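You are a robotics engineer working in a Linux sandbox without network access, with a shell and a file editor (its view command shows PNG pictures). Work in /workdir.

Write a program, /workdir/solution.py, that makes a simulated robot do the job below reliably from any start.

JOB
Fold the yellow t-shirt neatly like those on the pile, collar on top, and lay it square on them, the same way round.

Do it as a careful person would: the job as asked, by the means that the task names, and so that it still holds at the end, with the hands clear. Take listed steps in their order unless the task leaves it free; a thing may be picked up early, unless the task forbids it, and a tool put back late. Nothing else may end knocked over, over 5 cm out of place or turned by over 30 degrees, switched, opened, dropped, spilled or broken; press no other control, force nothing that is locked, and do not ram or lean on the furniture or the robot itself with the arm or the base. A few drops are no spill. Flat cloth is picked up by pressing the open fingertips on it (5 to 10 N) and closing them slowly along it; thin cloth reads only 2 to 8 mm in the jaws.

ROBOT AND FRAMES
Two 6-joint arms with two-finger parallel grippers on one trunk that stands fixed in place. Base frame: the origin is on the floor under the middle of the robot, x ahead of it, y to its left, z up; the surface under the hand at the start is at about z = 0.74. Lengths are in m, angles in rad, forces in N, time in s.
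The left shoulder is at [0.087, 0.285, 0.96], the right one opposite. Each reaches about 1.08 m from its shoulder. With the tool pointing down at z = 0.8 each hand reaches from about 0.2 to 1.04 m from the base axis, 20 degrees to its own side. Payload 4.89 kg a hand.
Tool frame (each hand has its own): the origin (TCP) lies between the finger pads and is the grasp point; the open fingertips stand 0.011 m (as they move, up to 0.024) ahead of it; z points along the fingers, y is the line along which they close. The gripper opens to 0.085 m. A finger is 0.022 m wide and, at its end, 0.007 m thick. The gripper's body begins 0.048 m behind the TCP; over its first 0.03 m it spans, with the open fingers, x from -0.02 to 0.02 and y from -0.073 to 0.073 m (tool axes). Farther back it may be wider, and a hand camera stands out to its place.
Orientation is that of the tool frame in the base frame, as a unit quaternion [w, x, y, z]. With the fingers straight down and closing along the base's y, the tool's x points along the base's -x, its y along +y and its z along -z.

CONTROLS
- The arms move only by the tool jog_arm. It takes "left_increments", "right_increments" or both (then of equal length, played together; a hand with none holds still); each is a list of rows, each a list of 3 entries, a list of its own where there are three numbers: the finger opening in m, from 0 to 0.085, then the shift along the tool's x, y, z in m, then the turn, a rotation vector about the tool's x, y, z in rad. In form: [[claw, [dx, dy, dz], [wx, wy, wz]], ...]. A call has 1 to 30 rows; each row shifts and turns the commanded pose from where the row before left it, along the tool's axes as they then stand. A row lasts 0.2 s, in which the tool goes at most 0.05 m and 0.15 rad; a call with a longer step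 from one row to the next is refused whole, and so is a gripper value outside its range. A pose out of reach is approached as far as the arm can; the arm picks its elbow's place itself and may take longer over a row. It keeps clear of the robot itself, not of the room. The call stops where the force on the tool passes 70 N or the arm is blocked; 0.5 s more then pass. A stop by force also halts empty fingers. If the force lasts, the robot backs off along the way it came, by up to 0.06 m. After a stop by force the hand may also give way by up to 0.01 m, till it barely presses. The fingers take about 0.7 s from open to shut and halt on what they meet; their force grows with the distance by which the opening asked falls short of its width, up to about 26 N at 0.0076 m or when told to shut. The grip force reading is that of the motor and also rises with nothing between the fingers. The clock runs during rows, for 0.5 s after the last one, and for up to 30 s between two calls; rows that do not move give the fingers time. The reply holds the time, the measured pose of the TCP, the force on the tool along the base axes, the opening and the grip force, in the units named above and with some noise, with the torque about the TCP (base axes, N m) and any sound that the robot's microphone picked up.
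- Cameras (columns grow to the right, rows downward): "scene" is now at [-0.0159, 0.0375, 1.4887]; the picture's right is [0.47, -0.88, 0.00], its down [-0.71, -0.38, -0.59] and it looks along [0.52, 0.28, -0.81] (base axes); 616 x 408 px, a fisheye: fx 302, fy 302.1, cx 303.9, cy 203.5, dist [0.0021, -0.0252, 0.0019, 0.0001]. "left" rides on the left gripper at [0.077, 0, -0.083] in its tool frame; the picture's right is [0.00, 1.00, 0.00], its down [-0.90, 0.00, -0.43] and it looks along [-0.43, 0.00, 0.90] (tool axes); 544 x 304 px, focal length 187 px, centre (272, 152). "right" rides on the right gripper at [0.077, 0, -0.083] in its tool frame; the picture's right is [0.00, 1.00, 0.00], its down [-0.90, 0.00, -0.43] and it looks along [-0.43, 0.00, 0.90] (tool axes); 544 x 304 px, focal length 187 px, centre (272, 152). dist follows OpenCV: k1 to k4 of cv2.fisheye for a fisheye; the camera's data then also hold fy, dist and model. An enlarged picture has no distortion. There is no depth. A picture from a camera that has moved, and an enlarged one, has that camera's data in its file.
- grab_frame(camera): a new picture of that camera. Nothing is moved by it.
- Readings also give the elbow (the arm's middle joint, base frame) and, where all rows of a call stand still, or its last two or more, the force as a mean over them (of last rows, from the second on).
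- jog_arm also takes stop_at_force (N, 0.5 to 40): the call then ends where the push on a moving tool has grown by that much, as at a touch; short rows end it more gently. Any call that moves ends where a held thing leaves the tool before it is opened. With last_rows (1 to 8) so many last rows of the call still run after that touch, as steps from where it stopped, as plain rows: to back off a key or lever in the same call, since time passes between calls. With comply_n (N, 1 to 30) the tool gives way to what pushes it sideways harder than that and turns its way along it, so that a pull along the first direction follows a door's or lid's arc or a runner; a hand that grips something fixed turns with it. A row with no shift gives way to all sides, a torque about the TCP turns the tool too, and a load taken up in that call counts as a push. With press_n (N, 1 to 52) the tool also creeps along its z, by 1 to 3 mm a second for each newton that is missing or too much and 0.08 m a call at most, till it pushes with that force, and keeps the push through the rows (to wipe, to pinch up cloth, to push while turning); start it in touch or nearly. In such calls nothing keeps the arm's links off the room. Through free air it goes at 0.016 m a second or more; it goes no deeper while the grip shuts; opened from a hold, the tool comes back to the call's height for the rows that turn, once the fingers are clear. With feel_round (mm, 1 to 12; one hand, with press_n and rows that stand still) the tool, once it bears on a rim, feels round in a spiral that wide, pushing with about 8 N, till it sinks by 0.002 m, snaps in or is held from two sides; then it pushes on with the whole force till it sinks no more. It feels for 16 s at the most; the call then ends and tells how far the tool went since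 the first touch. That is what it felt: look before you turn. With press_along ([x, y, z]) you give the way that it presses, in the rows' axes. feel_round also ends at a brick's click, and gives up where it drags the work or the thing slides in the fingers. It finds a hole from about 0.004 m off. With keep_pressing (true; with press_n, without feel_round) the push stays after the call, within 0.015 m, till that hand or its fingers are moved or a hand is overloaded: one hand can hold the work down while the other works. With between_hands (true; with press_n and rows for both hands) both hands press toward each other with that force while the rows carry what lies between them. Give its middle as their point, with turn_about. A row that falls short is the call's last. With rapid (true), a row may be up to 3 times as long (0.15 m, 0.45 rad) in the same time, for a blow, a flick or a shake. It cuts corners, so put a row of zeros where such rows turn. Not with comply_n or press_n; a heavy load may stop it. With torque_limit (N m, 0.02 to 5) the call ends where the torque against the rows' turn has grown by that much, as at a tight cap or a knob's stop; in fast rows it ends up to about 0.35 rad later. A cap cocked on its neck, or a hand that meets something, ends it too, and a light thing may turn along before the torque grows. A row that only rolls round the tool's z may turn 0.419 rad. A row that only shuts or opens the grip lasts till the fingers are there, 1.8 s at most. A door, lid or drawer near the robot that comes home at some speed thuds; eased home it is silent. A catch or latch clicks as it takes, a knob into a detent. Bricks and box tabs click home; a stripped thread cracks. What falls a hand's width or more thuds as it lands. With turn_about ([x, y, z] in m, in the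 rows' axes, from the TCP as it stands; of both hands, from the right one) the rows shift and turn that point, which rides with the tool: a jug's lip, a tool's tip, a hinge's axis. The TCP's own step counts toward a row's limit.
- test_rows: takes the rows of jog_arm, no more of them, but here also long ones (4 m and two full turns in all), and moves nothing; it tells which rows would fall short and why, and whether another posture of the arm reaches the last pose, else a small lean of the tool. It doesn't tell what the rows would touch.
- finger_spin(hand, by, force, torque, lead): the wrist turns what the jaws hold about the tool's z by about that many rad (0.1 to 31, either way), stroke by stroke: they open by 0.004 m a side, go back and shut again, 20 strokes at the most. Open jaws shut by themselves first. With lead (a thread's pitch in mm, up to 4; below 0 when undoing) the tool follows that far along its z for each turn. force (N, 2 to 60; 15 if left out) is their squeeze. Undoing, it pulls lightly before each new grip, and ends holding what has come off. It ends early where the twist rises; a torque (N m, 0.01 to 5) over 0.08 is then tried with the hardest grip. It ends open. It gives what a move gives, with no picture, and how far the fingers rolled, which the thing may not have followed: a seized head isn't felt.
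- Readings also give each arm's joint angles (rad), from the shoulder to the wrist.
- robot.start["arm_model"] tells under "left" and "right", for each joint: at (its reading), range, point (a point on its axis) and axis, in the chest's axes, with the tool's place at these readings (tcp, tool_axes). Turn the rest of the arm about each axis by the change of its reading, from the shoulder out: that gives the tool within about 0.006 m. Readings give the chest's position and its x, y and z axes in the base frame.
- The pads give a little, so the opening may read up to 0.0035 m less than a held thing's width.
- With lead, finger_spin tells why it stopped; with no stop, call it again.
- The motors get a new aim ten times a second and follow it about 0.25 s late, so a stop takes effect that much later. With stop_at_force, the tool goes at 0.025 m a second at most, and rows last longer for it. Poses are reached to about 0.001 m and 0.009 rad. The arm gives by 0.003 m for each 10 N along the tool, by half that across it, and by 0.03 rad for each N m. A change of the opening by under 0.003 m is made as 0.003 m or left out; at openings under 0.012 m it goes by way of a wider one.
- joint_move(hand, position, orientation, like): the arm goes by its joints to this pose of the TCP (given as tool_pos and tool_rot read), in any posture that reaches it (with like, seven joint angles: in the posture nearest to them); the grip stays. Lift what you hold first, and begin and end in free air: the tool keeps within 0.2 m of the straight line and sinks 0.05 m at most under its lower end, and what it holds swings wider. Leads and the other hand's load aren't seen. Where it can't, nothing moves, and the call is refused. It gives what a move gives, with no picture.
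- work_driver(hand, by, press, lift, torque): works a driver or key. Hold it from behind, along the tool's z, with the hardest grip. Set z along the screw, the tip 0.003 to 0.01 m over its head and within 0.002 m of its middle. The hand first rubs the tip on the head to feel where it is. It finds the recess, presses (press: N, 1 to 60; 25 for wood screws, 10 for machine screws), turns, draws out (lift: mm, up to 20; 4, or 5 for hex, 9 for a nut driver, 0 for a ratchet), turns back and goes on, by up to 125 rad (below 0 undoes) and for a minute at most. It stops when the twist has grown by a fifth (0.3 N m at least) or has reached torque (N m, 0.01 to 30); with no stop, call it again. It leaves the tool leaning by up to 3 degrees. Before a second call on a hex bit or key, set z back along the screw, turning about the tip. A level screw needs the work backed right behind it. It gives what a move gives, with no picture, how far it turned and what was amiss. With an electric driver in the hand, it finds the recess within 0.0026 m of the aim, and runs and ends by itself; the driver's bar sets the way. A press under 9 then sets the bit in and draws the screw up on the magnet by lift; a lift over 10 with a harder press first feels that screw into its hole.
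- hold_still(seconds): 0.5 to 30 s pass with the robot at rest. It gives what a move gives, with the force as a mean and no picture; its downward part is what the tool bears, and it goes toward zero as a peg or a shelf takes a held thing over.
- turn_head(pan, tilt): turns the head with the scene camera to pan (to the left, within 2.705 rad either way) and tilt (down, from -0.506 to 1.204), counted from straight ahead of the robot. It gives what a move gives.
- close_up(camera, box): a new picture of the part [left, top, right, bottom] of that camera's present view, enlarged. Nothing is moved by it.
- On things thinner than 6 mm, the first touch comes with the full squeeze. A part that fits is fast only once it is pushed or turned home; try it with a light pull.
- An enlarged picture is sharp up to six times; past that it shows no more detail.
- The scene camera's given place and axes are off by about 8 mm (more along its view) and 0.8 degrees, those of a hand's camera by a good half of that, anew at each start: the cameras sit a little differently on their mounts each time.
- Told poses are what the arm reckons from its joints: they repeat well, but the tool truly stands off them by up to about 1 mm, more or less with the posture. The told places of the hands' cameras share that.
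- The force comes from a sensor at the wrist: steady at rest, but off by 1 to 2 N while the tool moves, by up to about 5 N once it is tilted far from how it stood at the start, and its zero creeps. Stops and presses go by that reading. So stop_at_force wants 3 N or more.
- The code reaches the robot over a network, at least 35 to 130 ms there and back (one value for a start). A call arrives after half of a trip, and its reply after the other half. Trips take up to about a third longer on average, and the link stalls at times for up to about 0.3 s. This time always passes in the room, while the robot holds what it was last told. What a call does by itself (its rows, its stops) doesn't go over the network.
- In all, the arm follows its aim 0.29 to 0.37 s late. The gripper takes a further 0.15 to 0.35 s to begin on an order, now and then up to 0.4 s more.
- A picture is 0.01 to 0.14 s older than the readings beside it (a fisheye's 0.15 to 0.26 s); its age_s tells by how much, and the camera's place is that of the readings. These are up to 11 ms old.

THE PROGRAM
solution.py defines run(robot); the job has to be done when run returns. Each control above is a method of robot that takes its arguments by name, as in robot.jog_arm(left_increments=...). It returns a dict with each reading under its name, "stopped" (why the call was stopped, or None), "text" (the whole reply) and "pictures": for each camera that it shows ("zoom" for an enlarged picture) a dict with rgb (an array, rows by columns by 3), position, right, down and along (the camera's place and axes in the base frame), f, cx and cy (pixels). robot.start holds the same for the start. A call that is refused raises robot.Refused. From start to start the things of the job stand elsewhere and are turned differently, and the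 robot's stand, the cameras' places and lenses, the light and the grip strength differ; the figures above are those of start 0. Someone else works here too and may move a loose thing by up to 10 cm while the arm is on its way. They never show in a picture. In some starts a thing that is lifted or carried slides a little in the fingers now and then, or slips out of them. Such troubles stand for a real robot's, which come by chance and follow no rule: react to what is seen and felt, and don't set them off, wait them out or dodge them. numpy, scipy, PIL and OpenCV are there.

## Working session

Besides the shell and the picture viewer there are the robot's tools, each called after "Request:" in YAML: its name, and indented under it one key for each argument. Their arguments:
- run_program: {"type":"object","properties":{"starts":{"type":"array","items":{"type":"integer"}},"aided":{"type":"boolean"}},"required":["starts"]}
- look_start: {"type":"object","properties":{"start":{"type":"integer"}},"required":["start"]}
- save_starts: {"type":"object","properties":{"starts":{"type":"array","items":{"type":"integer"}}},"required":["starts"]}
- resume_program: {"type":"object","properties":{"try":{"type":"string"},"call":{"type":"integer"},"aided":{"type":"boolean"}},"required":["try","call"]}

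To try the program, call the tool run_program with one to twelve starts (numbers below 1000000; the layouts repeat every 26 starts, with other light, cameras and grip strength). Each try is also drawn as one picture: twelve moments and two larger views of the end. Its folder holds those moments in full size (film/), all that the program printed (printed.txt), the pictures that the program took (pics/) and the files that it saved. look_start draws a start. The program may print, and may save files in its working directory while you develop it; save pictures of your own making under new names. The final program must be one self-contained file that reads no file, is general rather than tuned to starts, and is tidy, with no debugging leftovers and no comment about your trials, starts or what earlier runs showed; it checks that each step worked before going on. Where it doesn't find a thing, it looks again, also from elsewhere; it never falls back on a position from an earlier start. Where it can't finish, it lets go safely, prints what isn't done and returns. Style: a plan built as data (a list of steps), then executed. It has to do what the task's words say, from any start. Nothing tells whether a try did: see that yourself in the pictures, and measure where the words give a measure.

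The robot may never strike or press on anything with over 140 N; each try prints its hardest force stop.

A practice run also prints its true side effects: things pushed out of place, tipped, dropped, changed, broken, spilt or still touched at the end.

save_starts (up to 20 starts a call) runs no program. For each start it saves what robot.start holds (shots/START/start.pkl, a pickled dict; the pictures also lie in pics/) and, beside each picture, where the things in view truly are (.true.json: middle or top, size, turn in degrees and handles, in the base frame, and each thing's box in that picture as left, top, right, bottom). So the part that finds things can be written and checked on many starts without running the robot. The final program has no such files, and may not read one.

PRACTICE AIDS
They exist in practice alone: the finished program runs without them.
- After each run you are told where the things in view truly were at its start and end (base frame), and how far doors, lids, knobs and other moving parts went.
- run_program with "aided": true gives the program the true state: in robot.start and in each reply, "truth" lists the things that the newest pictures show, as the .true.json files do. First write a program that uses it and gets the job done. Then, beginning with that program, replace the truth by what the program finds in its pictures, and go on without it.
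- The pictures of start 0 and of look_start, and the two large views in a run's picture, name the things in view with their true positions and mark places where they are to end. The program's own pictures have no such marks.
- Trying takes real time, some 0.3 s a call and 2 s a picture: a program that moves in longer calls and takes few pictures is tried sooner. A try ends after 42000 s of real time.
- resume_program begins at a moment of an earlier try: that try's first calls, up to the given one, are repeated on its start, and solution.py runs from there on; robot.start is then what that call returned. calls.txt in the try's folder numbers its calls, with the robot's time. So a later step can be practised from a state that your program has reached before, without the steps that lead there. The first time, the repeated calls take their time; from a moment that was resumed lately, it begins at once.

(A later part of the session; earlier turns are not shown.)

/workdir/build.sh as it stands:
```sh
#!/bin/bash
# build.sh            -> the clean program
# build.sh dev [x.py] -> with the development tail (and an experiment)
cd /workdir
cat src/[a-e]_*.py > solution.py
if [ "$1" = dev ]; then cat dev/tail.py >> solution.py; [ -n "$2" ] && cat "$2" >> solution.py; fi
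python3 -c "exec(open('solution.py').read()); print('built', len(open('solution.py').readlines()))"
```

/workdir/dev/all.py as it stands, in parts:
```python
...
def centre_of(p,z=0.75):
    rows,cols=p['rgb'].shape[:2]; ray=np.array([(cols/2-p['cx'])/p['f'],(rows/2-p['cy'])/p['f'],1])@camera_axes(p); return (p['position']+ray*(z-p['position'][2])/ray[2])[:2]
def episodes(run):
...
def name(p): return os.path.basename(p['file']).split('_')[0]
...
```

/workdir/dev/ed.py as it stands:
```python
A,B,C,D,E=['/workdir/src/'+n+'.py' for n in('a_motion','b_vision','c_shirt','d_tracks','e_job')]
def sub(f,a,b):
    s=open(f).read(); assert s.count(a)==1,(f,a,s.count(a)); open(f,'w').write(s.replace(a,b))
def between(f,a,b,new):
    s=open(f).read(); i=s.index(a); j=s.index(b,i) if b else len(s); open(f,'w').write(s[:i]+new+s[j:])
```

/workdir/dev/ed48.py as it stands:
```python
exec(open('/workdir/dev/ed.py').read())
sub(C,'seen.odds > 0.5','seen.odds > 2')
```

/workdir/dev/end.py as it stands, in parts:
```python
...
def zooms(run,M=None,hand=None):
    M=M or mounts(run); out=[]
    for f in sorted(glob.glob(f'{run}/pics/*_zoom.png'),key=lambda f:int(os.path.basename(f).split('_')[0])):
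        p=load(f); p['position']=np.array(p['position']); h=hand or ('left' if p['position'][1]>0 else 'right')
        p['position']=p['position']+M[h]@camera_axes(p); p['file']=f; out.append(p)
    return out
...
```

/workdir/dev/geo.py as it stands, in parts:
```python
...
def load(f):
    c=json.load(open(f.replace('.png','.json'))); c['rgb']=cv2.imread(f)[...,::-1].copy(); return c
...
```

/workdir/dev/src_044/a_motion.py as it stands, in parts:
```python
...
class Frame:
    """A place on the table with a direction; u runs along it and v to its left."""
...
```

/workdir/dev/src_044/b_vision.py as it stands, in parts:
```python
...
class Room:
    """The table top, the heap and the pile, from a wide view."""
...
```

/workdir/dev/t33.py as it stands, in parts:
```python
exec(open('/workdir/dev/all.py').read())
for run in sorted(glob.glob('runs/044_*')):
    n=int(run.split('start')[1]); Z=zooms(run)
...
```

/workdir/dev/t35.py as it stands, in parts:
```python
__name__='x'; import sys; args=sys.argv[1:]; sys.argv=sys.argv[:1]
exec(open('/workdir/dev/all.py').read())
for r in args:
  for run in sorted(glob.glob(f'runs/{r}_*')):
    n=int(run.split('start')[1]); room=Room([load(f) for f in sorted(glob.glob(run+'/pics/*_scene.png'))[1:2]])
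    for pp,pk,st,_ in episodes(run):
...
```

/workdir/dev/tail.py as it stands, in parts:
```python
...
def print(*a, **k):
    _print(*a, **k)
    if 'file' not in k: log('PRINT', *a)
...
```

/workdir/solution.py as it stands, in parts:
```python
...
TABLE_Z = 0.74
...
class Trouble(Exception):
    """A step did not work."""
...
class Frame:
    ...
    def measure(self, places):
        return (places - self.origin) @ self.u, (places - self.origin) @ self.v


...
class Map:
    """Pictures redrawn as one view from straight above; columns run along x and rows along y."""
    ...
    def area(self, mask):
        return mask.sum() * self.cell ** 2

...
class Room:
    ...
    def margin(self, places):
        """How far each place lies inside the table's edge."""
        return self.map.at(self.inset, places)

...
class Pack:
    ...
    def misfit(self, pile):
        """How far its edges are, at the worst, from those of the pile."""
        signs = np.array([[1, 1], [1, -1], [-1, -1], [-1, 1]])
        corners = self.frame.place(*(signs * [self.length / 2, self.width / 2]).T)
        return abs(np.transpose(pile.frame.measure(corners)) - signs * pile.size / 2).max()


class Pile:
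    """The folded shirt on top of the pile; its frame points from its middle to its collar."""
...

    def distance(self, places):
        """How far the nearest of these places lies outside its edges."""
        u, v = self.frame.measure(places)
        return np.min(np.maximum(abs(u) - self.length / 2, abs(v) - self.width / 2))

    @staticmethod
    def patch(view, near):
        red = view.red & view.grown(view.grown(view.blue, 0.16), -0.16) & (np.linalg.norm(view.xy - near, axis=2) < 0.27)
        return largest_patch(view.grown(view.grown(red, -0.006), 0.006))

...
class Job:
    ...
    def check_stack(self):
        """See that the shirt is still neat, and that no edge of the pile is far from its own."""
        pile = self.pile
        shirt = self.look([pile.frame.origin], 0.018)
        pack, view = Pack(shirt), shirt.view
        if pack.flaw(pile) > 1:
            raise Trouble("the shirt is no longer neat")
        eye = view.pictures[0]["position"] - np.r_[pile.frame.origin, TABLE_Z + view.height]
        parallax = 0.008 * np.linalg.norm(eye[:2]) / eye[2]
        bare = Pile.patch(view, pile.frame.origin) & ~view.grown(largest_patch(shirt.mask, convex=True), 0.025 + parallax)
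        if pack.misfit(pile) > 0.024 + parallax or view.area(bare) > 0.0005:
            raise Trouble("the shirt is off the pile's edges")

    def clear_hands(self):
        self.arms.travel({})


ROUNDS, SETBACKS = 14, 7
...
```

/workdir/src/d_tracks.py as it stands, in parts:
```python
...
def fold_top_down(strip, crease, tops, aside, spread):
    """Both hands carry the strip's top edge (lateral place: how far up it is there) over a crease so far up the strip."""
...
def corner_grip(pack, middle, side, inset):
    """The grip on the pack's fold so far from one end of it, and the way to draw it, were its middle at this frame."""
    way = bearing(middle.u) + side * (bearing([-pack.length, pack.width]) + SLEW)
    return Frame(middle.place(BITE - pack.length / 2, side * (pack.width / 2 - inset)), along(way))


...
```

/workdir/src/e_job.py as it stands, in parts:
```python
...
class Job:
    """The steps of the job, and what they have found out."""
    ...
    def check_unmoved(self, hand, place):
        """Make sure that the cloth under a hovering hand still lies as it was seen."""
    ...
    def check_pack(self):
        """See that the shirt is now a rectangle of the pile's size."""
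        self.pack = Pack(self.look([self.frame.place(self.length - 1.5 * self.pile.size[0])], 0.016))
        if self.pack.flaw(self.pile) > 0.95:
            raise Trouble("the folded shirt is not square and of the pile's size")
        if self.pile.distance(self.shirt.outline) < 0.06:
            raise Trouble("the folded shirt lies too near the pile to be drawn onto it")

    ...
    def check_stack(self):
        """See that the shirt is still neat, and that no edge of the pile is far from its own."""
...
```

```bash
cd /workdir; cat > dev/ed49.py <<'E'
exec(open('/workdir/dev/ed.py').read())
between(E,'''        eye = view.pictures[0]["position"] - np.r_[pile.frame.origin''','''    def clear_hands''','''        eye = view.pictures[0]["position"] - np.r_[pile.frame.origin, TABLE_Z + view.height]
        parallax = 0.008 * np.linalg.norm(eye[:2]) / eye[2]
        if pack.misfit(pile) > 0.024 + parallax:
            raise Trouble("the shirt is off the pile's edges")
        below = Map(view.pictures, pile.frame.origin, 0.22, pile.top - 0.012)
        red = Pile.patch(below, pile.frame.origin) & (self.room.margin(below.xy) > 0.03)
        if below.area(red & (pile.distances(below.xy) > 0.022)) > 0.0005:
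            raise Trouble("the shirt under it has moved")

''')
sub(C,'''    def distance(self, places):
        """How far the nearest of these places lies outside its edges."""
        u, v = self.frame.measure(places)
        return np.min(np.maximum(abs(u) - self.length / 2, abs(v) - self.width / 2))
''','''    def distances(self, places):
        """How far each of these places lies outside its edges."""
        u, v = self.frame.measure(places)
        return np.maximum(abs(u) - self.length / 2, abs(v) - self.width / 2)

    def distance(self, places):
        return np.min(self.distances(places))
''')
E
python3 dev/ed49.py; ./build.sh; grep -n "def check_stack" -A 18 solution.py; cat dev/dry.py | head -40; python3 -m pyflakes solution.py 2>&1 | head
```

```text
built 1450
1391:    def check_stack(self):
1392-        """See that the shirt is still neat, and that no edge of the pile is far from its own."""
1393-        pile = self.pile
1394-        shirt = self.look([pile.frame.origin], 0.018)
1395-        pack, view = Pack(shirt), shirt.view
1396-        if pack.flaw(pile) > 1:
1397-            raise Trouble("the shirt is no longer neat")
1398-        eye = view.pictures[0]["position"] - np.r_[pile.frame.origin, TABLE_Z + view.height]
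1399-        parallax = 0.008 * np.linalg.norm(eye[:2]) / eye[2]
1400-        if pack.misfit(pile) > 0.024 + parallax:
1401-            raise Trouble("the shirt is off the pile's edges")
1402-        below = Map(view.pictures, pile.frame.origin, 0.22, pile.top - 0.012)
1403-        red = Pile.patch(below, pile.frame.origin) & (self.room.margin(below.xy) > 0.03)
1404-        if below.area(red & (pile.distances(below.xy) > 0.022)) > 0.0005:
1405-            raise Trouble("the shirt under it has moved")
1406-
1407-    def clear_hands(self):
1408-        self.arms.travel({})
1409-
"""kinematic dry run: pictures are rendered from nothing, so only for syntax"""
import ast,sys; ast.parse(open('/workdir/solution.py').read()); exec(open('/workdir/solution.py').read()); print('ok')
python3.13: No module named pyflakes
```

```bash
cd /workdir; cat > dev/t36.py <<'E'
__name__='x'; import sys; sys.argv=sys.argv[:1]
exec(open('/workdir/dev/all.py').read())
print(np.round(fold_top_down(Frame([0.9,0],[-1,0]),0.195,{0.068:0.42,-0.068:0.42},-0.007,0.15)[0],3))
for run in sorted(glob.glob('runs/044_*')):
    n=int(run.split('start')[1]); room=Room([load(f) for f in sorted(glob.glob(run+'/pics/*_scene.png'))[1:2]]); Z=zooms(run)
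    for pp,pk,st,_ in episodes(run):
        job=Job.__new__(Job); job.room=room; job.pile=Pile([pp],centre_of(pp,0.78),0.047); job.doubted=False; out=[]
        job.picture_of=lambda *a: pk; job.frame=Frame(centre_of(pk),[1,0]); job.length=1.5*job.pile.size[0]
        try: job.check_pack(); out.append('pack ok')
        except Trouble as t: out.append(str(t))
        hv=Z[[z['file'] for z in Z].index(pk['file'])+1]
        if np.linalg.norm(hv['position']-np.r_[centre_of(hv),0.75])<0.36:
            job.hand_picture=lambda *a: hv
            try: job.check_unmoved('left',corner_grip(job.pack,job.pack.frame,-1,0.018).origin); out.append('unmoved')
            except Trouble as t: out.append(str(t))
        if st:
            job.picture_of=lambda *a: st
            try: job.check_stack(); out.append('stack ok')
            except Trouble as t: out.append(str(t))
        print(n,name(pk),out)
E
python3 dev/t36.py
```

```text
[[ 0.496 -0.068  0.87   1.571  0.     0.15   0.04 ]
 [ 0.496 -0.068  0.76   1.571  0.     0.15   0.04 ]
 [ 0.496 -0.068  0.74   1.571  0.     0.15   0.04 ]
 [ 0.496 -0.068  0.74   1.571  0.     0.15   0.   ]
 [ 0.516 -0.068  0.78   1.571  0.     0.15   0.   ]
 [ 0.596 -0.068  0.83   1.571  0.     0.15   0.   ]
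 [ 0.814 -0.061  0.83   1.571  0.     0.15   0.   ]
 [ 0.884 -0.061  0.78   1.571  0.     0.15   0.   ]
 [ 0.914 -0.061  0.754  1.571  0.     0.15   0.   ]
 [ 0.914 -0.061  0.754  1.571  0.     0.15   0.025]
 [ 0.939 -0.061  0.769  1.571  0.     0.15   0.025]
 [ 0.939 -0.061  0.87   1.571  0.     0.15   0.025]]
287 103 ['pack ok']
287 240 ['pack ok', 'unmoved', 'stack ok']
290 144 ['pack ok', 'unmoved', 'stack ok']
295 114 ['pack ok', 'unmoved', "the shirt is off the pile's edges"]
295 238 ['pack ok', 'unmoved', 'the shirt under it has moved']
295 386 ['pack ok', 'unmoved', 'stack ok']
296 136 ['pack ok', 'unmoved', 'stack ok']
302 125 ['pack ok', 'unmoved']
302 133 ['pack ok', 'unmoved', 'stack ok']
310 118 ['pack ok', 'unmoved', 'stack ok']
310 236 ['pack ok', 'unmoved', 'stack ok']
311 103 ['pack ok']
311 257 ['pack ok', 'unmoved']
311 266 ['pack ok', 'unmoved', 'stack ok']
312 118 ['pack ok', 'unmoved', 'the shirt under it has moved']
312 333 ['pack ok', 'unmoved', 'the shirt under it has moved']
320 133 ['pack ok', 'unmoved', 'stack ok']
326 208 ['pack ok', 'unmoved', "the shirt is off the pile's edges"]
326 445 ['pack ok', 'unmoved', 'stack ok']
331 118 ['pack ok', 'unmoved', 'the shirt is no longer neat']
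331 279 ['pack ok', 'unmoved', 'the shirt under it has moved']
331 392 ['pack ok', 'unmoved', 'stack ok']
345 115 ['pack ok', 'unmoved', 'stack ok']
```

```bash
cd /workdir; ./build.sh; rm -rf dev/src_048; cp -r src dev/src_048; grep -c "development only" solution.py
```

```text
built 1450
0
```

Request:
run_program:
  starts: [313,314,317,321,322,324,328,336,337,338,352,357]

```text
start 313: the program ran to its end; ended at 201 s after 88 calls; force stops 0; side effects: none; picture: runs/048_start313/film.png
truly, at the start (base frame, m): yellow t-shirt middle [0.523, 0.015, 0.774], its own corners (two of the hem, then the upper outer ends) [[0.492, -0.005, 0.741], [0.521, 0.047, 0.741], [0.525, 0.115, 0.741], [0.547, -0.047, 0.741]], the middle of its top edge [0.534, 0.044, 0.803], 17% lying open
truly, at the end (base frame, m): yellow t-shirt middle [0.424, -0.661, 0.794], its own corners (two of the hem, then the upper outer ends) [[0.513, -0.628, 0.792], [0.504, -0.684, 0.79], [0.442, -0.635, 0.797], [0.44, -0.699, 0.79]], the middle of its top edge [0.538, -0.649, 0.783], 27% lying open; folded red t-shirt middle [0.445, -0.665, 0.771], turned -89.0 degrees
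Done: the folded shirt lies on the pile.

start 314: the program ran to its end; ended at 366 s after 152 calls; force stops 0; side effects: none; picture: runs/048_start314/film.png
truly, at the start (base frame, m): yellow t-shirt middle [0.696, -0.197, 0.774], its own corners (two of the hem, then the upper outer ends) [[0.702, -0.233, 0.741], [0.667, -0.185, 0.741], [0.606, -0.153, 0.741], [0.763, -0.201, 0.741]], the middle of its top edge [0.675, -0.175, 0.803], 17% lying open
truly, at the end (base frame, m): yellow t-shirt middle [1.125, -0.658, 0.795], its own corners (two of the hem, then the upper outer ends) [[1.164, -0.557, 0.794], [1.191, -0.622, 0.793], [1.119, -0.597, 0.796], [1.105, -0.64, 0.8]], the middle of its top edge [1.195, -0.571, 0.784], 26% lying open
Done: the folded shirt lies on the pile.

start 317: the program ran to its end; ended at 188 s after 81 calls; force stops 0; side effects: none; picture: runs/048_start317/film.png
truly, at the start (base frame, m): yellow t-shirt middle [0.656, -0.02, 0.774], its own corners (two of the hem, then the upper outer ends) [[0.635, -0.051, 0.741], [0.642, 0.008, 0.741], [0.62, 0.073, 0.741], [0.702, -0.069, 0.741]], the middle of its top edge [0.655, 0.01, 0.803], 18% lying open; folded red t-shirt middle [0.595, -0.714, 0.771], turned -89.0 degrees
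truly, at the end (base frame, m): yellow t-shirt middle [0.581, -0.721, 0.795], its own corners (two of the hem, then the upper outer ends) [[0.649, -0.694, 0.791], [0.636, -0.762, 0.79], [0.618, -0.716, 0.798], [0.603, -0.736, 0.801]], the middle of its top edge [0.702, -0.722, 0.783], 29% lying open
Done: the folded shirt lies on the pile.

start 321: the program ran to its end; ended at 294 s after 137 calls; force stops 0; side effects: none; picture: runs/048_start321/film.png
truly, at the start (base frame, m): yellow t-shirt middle [0.705, -0.012, 0.774], its own corners (two of the hem, then the upper outer ends) [[0.697, -0.048, 0.741], [0.681, 0.01, 0.741], [0.637, 0.062, 0.741], [0.765, -0.04, 0.741]], the middle of its top edge [0.693, 0.017, 0.803], 17% lying open
truly, at the end (base frame, m): yellow t-shirt middle [0.635, -0.72, 0.795], its own corners (two of the hem, then the upper outer ends) [[0.717, -0.673, 0.793], [0.712, -0.758, 0.791], [0.677, -0.736, 0.8], [0.657, -0.738, 0.786]], the middle of its top edge [0.748, -0.724, 0.783], 27% lying open
While spreading the shirt: the fingers closed on nothing.
Done: the folded shirt lies on the pile.

start 322: the program ran to its end; ended at 771 s after 321 calls; force stops 0; side effects: none; picture: runs/048_start322/film.png
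truly, at the start (base frame, m): yellow t-shirt middle [0.705, -0.101, 0.774], its own corners (two of the hem, then the upper outer ends) [[0.711, -0.137, 0.741], [0.675, -0.089, 0.741], [0.615, -0.058, 0.741], [0.772, -0.104, 0.741]], the middle of its top edge [0.684, -0.079, 0.803], 17% lying open
truly, at the end (base frame, m): yellow t-shirt middle [1.133, -0.587, 0.797], its own corners (two of the hem, then the upper outer ends) [[1.164, -0.475, 0.8], [1.231, -0.552, 0.793], [1.145, -0.641, 0.802], [1.111, -0.534, 0.796]], the middle of its top edge [1.211, -0.518, 0.793], 26% lying open
Could not find the shirt neatly folded: the folded shirt is not square and of the pile's size.
Could not find it square on the pile: the shirt is off the pile's edges.
Done: the folded shirt lies on the pile.

start 324: the program ran to its end; ended at 925 s after 409 calls; force stops 0; side effects: none; picture: runs/048_start324/film.png
truly, at the start (base frame, m): yellow t-shirt middle [0.701, -0.233, 0.774], its own corners (two of the hem, then the upper outer ends) [[0.683, -0.265, 0.741], [0.684, -0.206, 0.741], [0.656, -0.143, 0.741], [0.751, -0.277, 0.741]], the middle of its top edge [0.697, -0.202, 0.803], 18% lying open
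truly, at the end (base frame, m): yellow t-shirt middle [0.68, -0.913, 0.794], its own corners (two of the hem, then the upper outer ends) [[0.773, -0.877, 0.792], [0.775, -0.941, 0.792], [0.714, -0.899, 0.798], [0.69, -0.921, 0.787]], the middle of its top edge [0.789, -0.9, 0.783], 26% lying open
Could not find the strip even: the collar is not in the middle of the strip.
While spreading the shirt: the cloth slipped out of the fingers.
Could not spread the shirt flat and face down: the shirt would not lie flat.
Done: the folded shirt lies on the pile.

start 328: the program ran to its end; ended at 600 s after 272 calls; force stops 0; side effects: none; picture: runs/048_start328/film.png
truly, at the start (base frame, m): yellow t-shirt middle [0.779, 0.001, 0.774], its own corners (two of the hem, then the upper outer ends) [[0.805, 0.027, 0.741], [0.788, -0.029, 0.741], [0.798, -0.097, 0.741], [0.743, 0.057, 0.741]], the middle of its top edge [0.774, -0.029, 0.803], 17% lying open
truly, at the end (base frame, m): yellow t-shirt middle [0.816, 0.617, 0.794], its own corners (two of the hem, then the upper outer ends) [[0.734, 0.591, 0.791], [0.742, 0.65, 0.79], [0.771, 0.615, 0.792], [0.813, 0.65, 0.79]], the middle of its top edge [0.705, 0.587, 0.783], 28% lying open
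Could not find the shirt neatly folded: the folded shirt is not square and of the pile's size.
Could not find the strip even: the collar is not in the middle of the strip.
Done: the folded shirt lies on the pile.

start 336: the program ran to its end; ended at 229 s after 100 calls; force stops 0; side effects: none; picture: runs/048_start336/film.png
truly, at the start (base frame, m): yellow t-shirt middle [0.463, -0.004, 0.774], its own corners (two of the hem, then the upper outer ends) [[0.44, -0.033, 0.741], [0.452, 0.026, 0.741], [0.435, 0.092, 0.741], [0.504, -0.056, 0.741]], the middle of its top edge [0.465, 0.027, 0.803], 17% lying open
truly, at the end (base frame, m): yellow t-shirt middle [0.377, -0.613, 0.795], its own corners (two of the hem, then the upper outer ends) [[0.464, -0.599, 0.793], [0.459, -0.632, 0.79], [0.418, -0.569, 0.797], [0.363, -0.608, 0.797]], the middle of its top edge [0.487, -0.61, 0.783], 26% lying open; folded red t-shirt middle [0.395, -0.615, 0.771], turned -89.0 degrees; folded teal t-shirt middle [0.405, -0.611, 0.75], turned -91.0 degrees
Done: the folded shirt lies on the pile.

start 337: the program ran to its end; ended at 287 s after 122 calls; force stops 0; side effects: none; picture: runs/048_start337/film.png
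truly, at the start (base frame, m): yellow t-shirt middle [0.722, 0.043, 0.774], its own corners (two of the hem, then the upper outer ends) [[0.75, 0.067, 0.741], [0.728, 0.011, 0.741], [0.733, -0.057, 0.741], [0.69, 0.101, 0.741]], the middle of its top edge [0.714, 0.013, 0.803], 17% lying open
truly, at the end (base frame, m): yellow t-shirt middle [0.772, 0.671, 0.795], its own corners (two of the hem, then the upper outer ends) [[0.686, 0.652, 0.792], [0.708, 0.7, 0.789], [0.777, 0.66, 0.793], [0.762, 0.694, 0.788]], the middle of its top edge [0.65, 0.665, 0.783], 28% lying open
Done: the folded shirt lies on the pile.

start 338: the program ran to its end; ended at 222 s after 97 calls; force stops 0; side effects: none; picture: runs/048_start338/film.png
truly, at the start (base frame, m): yellow t-shirt middle [0.766, 0.18, 0.774], its own corners (two of the hem, then the upper outer ends) [[0.749, 0.148, 0.741], [0.75, 0.207, 0.741], [0.722, 0.27, 0.741], [0.817, 0.136, 0.741]], the middle of its top edge [0.763, 0.211, 0.803], 18% lying open
truly, at the end (base frame, m): yellow t-shirt middle [0.686, -0.513, 0.795], its own corners (two of the hem, then the upper outer ends) [[0.768, -0.48, 0.791], [0.767, -0.525, 0.79], [0.703, -0.546, 0.793], [0.707, -0.481, 0.792]], the middle of its top edge [0.797, -0.516, 0.783], 27% lying open
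Done: the folded shirt lies on the pile.

start 352: the program ran to its end; ended at 523 s after 240 calls; force stops 0; side effects: none; picture: runs/048_start352/film.png
truly, at the start (base frame, m): yellow t-shirt middle [0.729, 0.1, 0.774], its own corners (two of the hem, then the upper outer ends) [[0.758, 0.123, 0.741], [0.734, 0.068, 0.741], [0.737, 0.0, 0.741], [0.7, 0.159, 0.741]], the middle of its top edge [0.721, 0.07, 0.803], 17% lying open; folded red t-shirt middle [0.805, 0.715, 0.771], turned 91.0 degrees; folded teal t-shirt middle [0.795, 0.71, 0.75], turned 89.0 degrees
truly, at the end (base frame, m): yellow t-shirt middle [0.818, 0.72, 0.794], its own corners (two of the hem, then the upper outer ends) [[0.736, 0.699, 0.79], [0.742, 0.748, 0.791], [0.81, 0.716, 0.805], [0.796, 0.768, 0.791]], the middle of its top edge [0.699, 0.707, 0.783], 28% lying open
Could not find the shirt neatly folded: the folded shirt is not square and of the pile's size.
Done: the folded shirt lies on the pile.

start 357: the program ran to its end; ended at 300 s after 126 calls; force stops 0; side effects: none; picture: runs/048_start357/film.png
truly, at the start (base frame, m): yellow t-shirt middle [0.676, -0.003, 0.774], its own corners (two of the hem, then the upper outer ends) [[0.677, -0.04, 0.741], [0.648, 0.012, 0.741], [0.593, 0.052, 0.741], [0.742, -0.016, 0.741]], the middle of its top edge [0.658, 0.022, 0.803], 17% lying open
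truly, at the end (base frame, m): yellow t-shirt middle [1.141, -0.446, 0.796], its own corners (two of the hem, then the upper outer ends) [[1.149, -0.333, 0.785], [1.217, -0.416, 0.792], [1.127, -0.411, 0.804], [1.149, -0.431, 0.786]], the middle of its top edge [1.213, -0.365, 0.783], 26% lying open
Done: the folded shirt lies on the pile.
```

```bash
cd /workdir; cp solution.py dev/solution_048.py; python3 dev/all.py 048; cp dev/v.png dev/w.png; python3 dev/end.py 048
```

```text
313 L1 102 | L227 W176 so3 f0.92 oc+4 bc-5 flaw 0.41 | L225 W177 so2 f0.94 oc+12 bc+0 flaw 0.49 u-7 v+1 a+0.2 mis8
314 L2 174 | L222 W176 so6 f0.92 oc+3 bc-6 flaw 0.40 | L227 W183 so2 f0.94 oc+10 bc-5 flaw 0.41 u-4 v+2 a-0.9 mis6
317 L5 095 | L237 W176 so6 f0.91 oc+7 bc-14 flaw 0.48 | L234 W180 so3 f0.94 oc-3 bc-11 flaw 0.33 u-2 v-6 a-2.1 mis13
321 L9 159 | L221 W183 so1 f0.94 oc+6 bc-10 flaw 0.33 | L220 W182 so1 f0.94 oc-3 bc-5 flaw 0.33 u+3 v-6 a-2.0 mis11
322 L10 113 | L220 W181 so5 f0.94 oc+13 bc-33 flaw 1.00
322 L10 208 | L228 W183 so5 f0.89 oc-12 bc-12 flaw 0.56 | L223 W189 so3 f0.92 oc-17 bc-16 flaw 0.71 u-18 v-8 a-9.1 mis36
322 L10 356 | L216 W192 so5 f0.90 oc+9 bc-7 flaw 0.50 | L221 W180 so2 f0.93 oc-16 bc+4 flaw 0.65 u+1 v-1 a-0.5 mis5
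324 L12 451 | L219 W179 so2 f0.96 oc+7 bc-6 flaw 0.35 | L219 W177 so2 f0.96 oc+3 bc-3 flaw 0.34 u-5 v+1 a+0.2 mis10
328 L16 103 | L254 W188 so19 f0.84 oc+9 bc+2 flaw 1.29
328 L16 306 | L225 W180 so3 f0.94 oc+13 bc+0 flaw 0.54 | L233 W181 so3 f0.92 oc+22 bc+5 flaw 0.93 u+1 v-5 a+1.0 mis8
336 L24 116 | L220 W181 so2 f0.93 oc-1 bc-7 flaw 0.38 | L226 W177 so1 f0.92 oc-4 bc+1 flaw 0.41 u-4 v+3 a+0.8 mis8
337 L25 143 | L222 W191 so4 f0.93 oc-6 bc-3 flaw 0.35 | L233 W194 so2 f0.92 oc-2 bc+4 flaw 0.41 u-5 v-5 a+0.5 mis10
338 L0 114 | L229 W178 so2 f0.92 oc+3 bc-5 flaw 0.40 | L226 W175 so2 f0.94 oc-3 bc+2 flaw 0.44 u+3 v+0 a-0.9 mis7
352 L14 102 | L229 W177 so3 f0.89 oc+23 bc-5 flaw 0.95
352 L14 274 | L221 W182 so1 f0.95 oc+12 bc-3 flaw 0.48 | L230 W181 so2 f0.95 oc+13 bc+4 flaw 0.53 u-2 v-4 a-2.2 mis10
357 L19 141 | L220 W178 so4 f0.93 oc+13 bc-12 flaw 0.53 | L222 W180 so4 f0.95 oc-4 bc-11 flaw 0.32 u+8 v-9 a+0.3 mis11
313 u-10 v+0 a+0.5 L225 W176 so3 edges -8 -12 | +6 -3 mis 13
314 u-10 v-4 a+0.6 L227 W183 so2 edges -8 -11 | -2 -5 mis 12
317 u-5 v-9 a-2.1 L235 W180 so2 edges -10 -0 | -7 -9 mis 18
321 u+1 v-7 a-1.5 L221 W183 so1 edges +4 -4 | -5 -7 mis 13
322 u-3 v+1 a+1.3 L222 W180 so2 edges +2 -7 | +3 -2 mis 9
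324 u-12 v+4 a+0.9 L219 W177 so2 edges -6 -17 | +7 +0 mis 18
328 u+2 v-5 a+2.6 L233 W182 so3 edges +1 +5 | -5 -5 mis 14
336 u-10 v+1 a+1.9 L225 W177 so2 edges -6 -13 | +4 -4 mis 15
337 u-5 v-3 a+0.7 L233 W194 so2 edges -7 -3 | -8 +0 mis 9
338 u+1 v-3 a-0.1 L226 W175 so2 edges +3 -0 | +3 -7 mis 10
352 u+0 v-4 a-0.0 L230 W182 so1 edges -0 +1 | -1 -6 mis 7
357 u+2 v-12 a+1.8 L222 W179 so5 edges +5 -0 | -13 -13 mis 21
```

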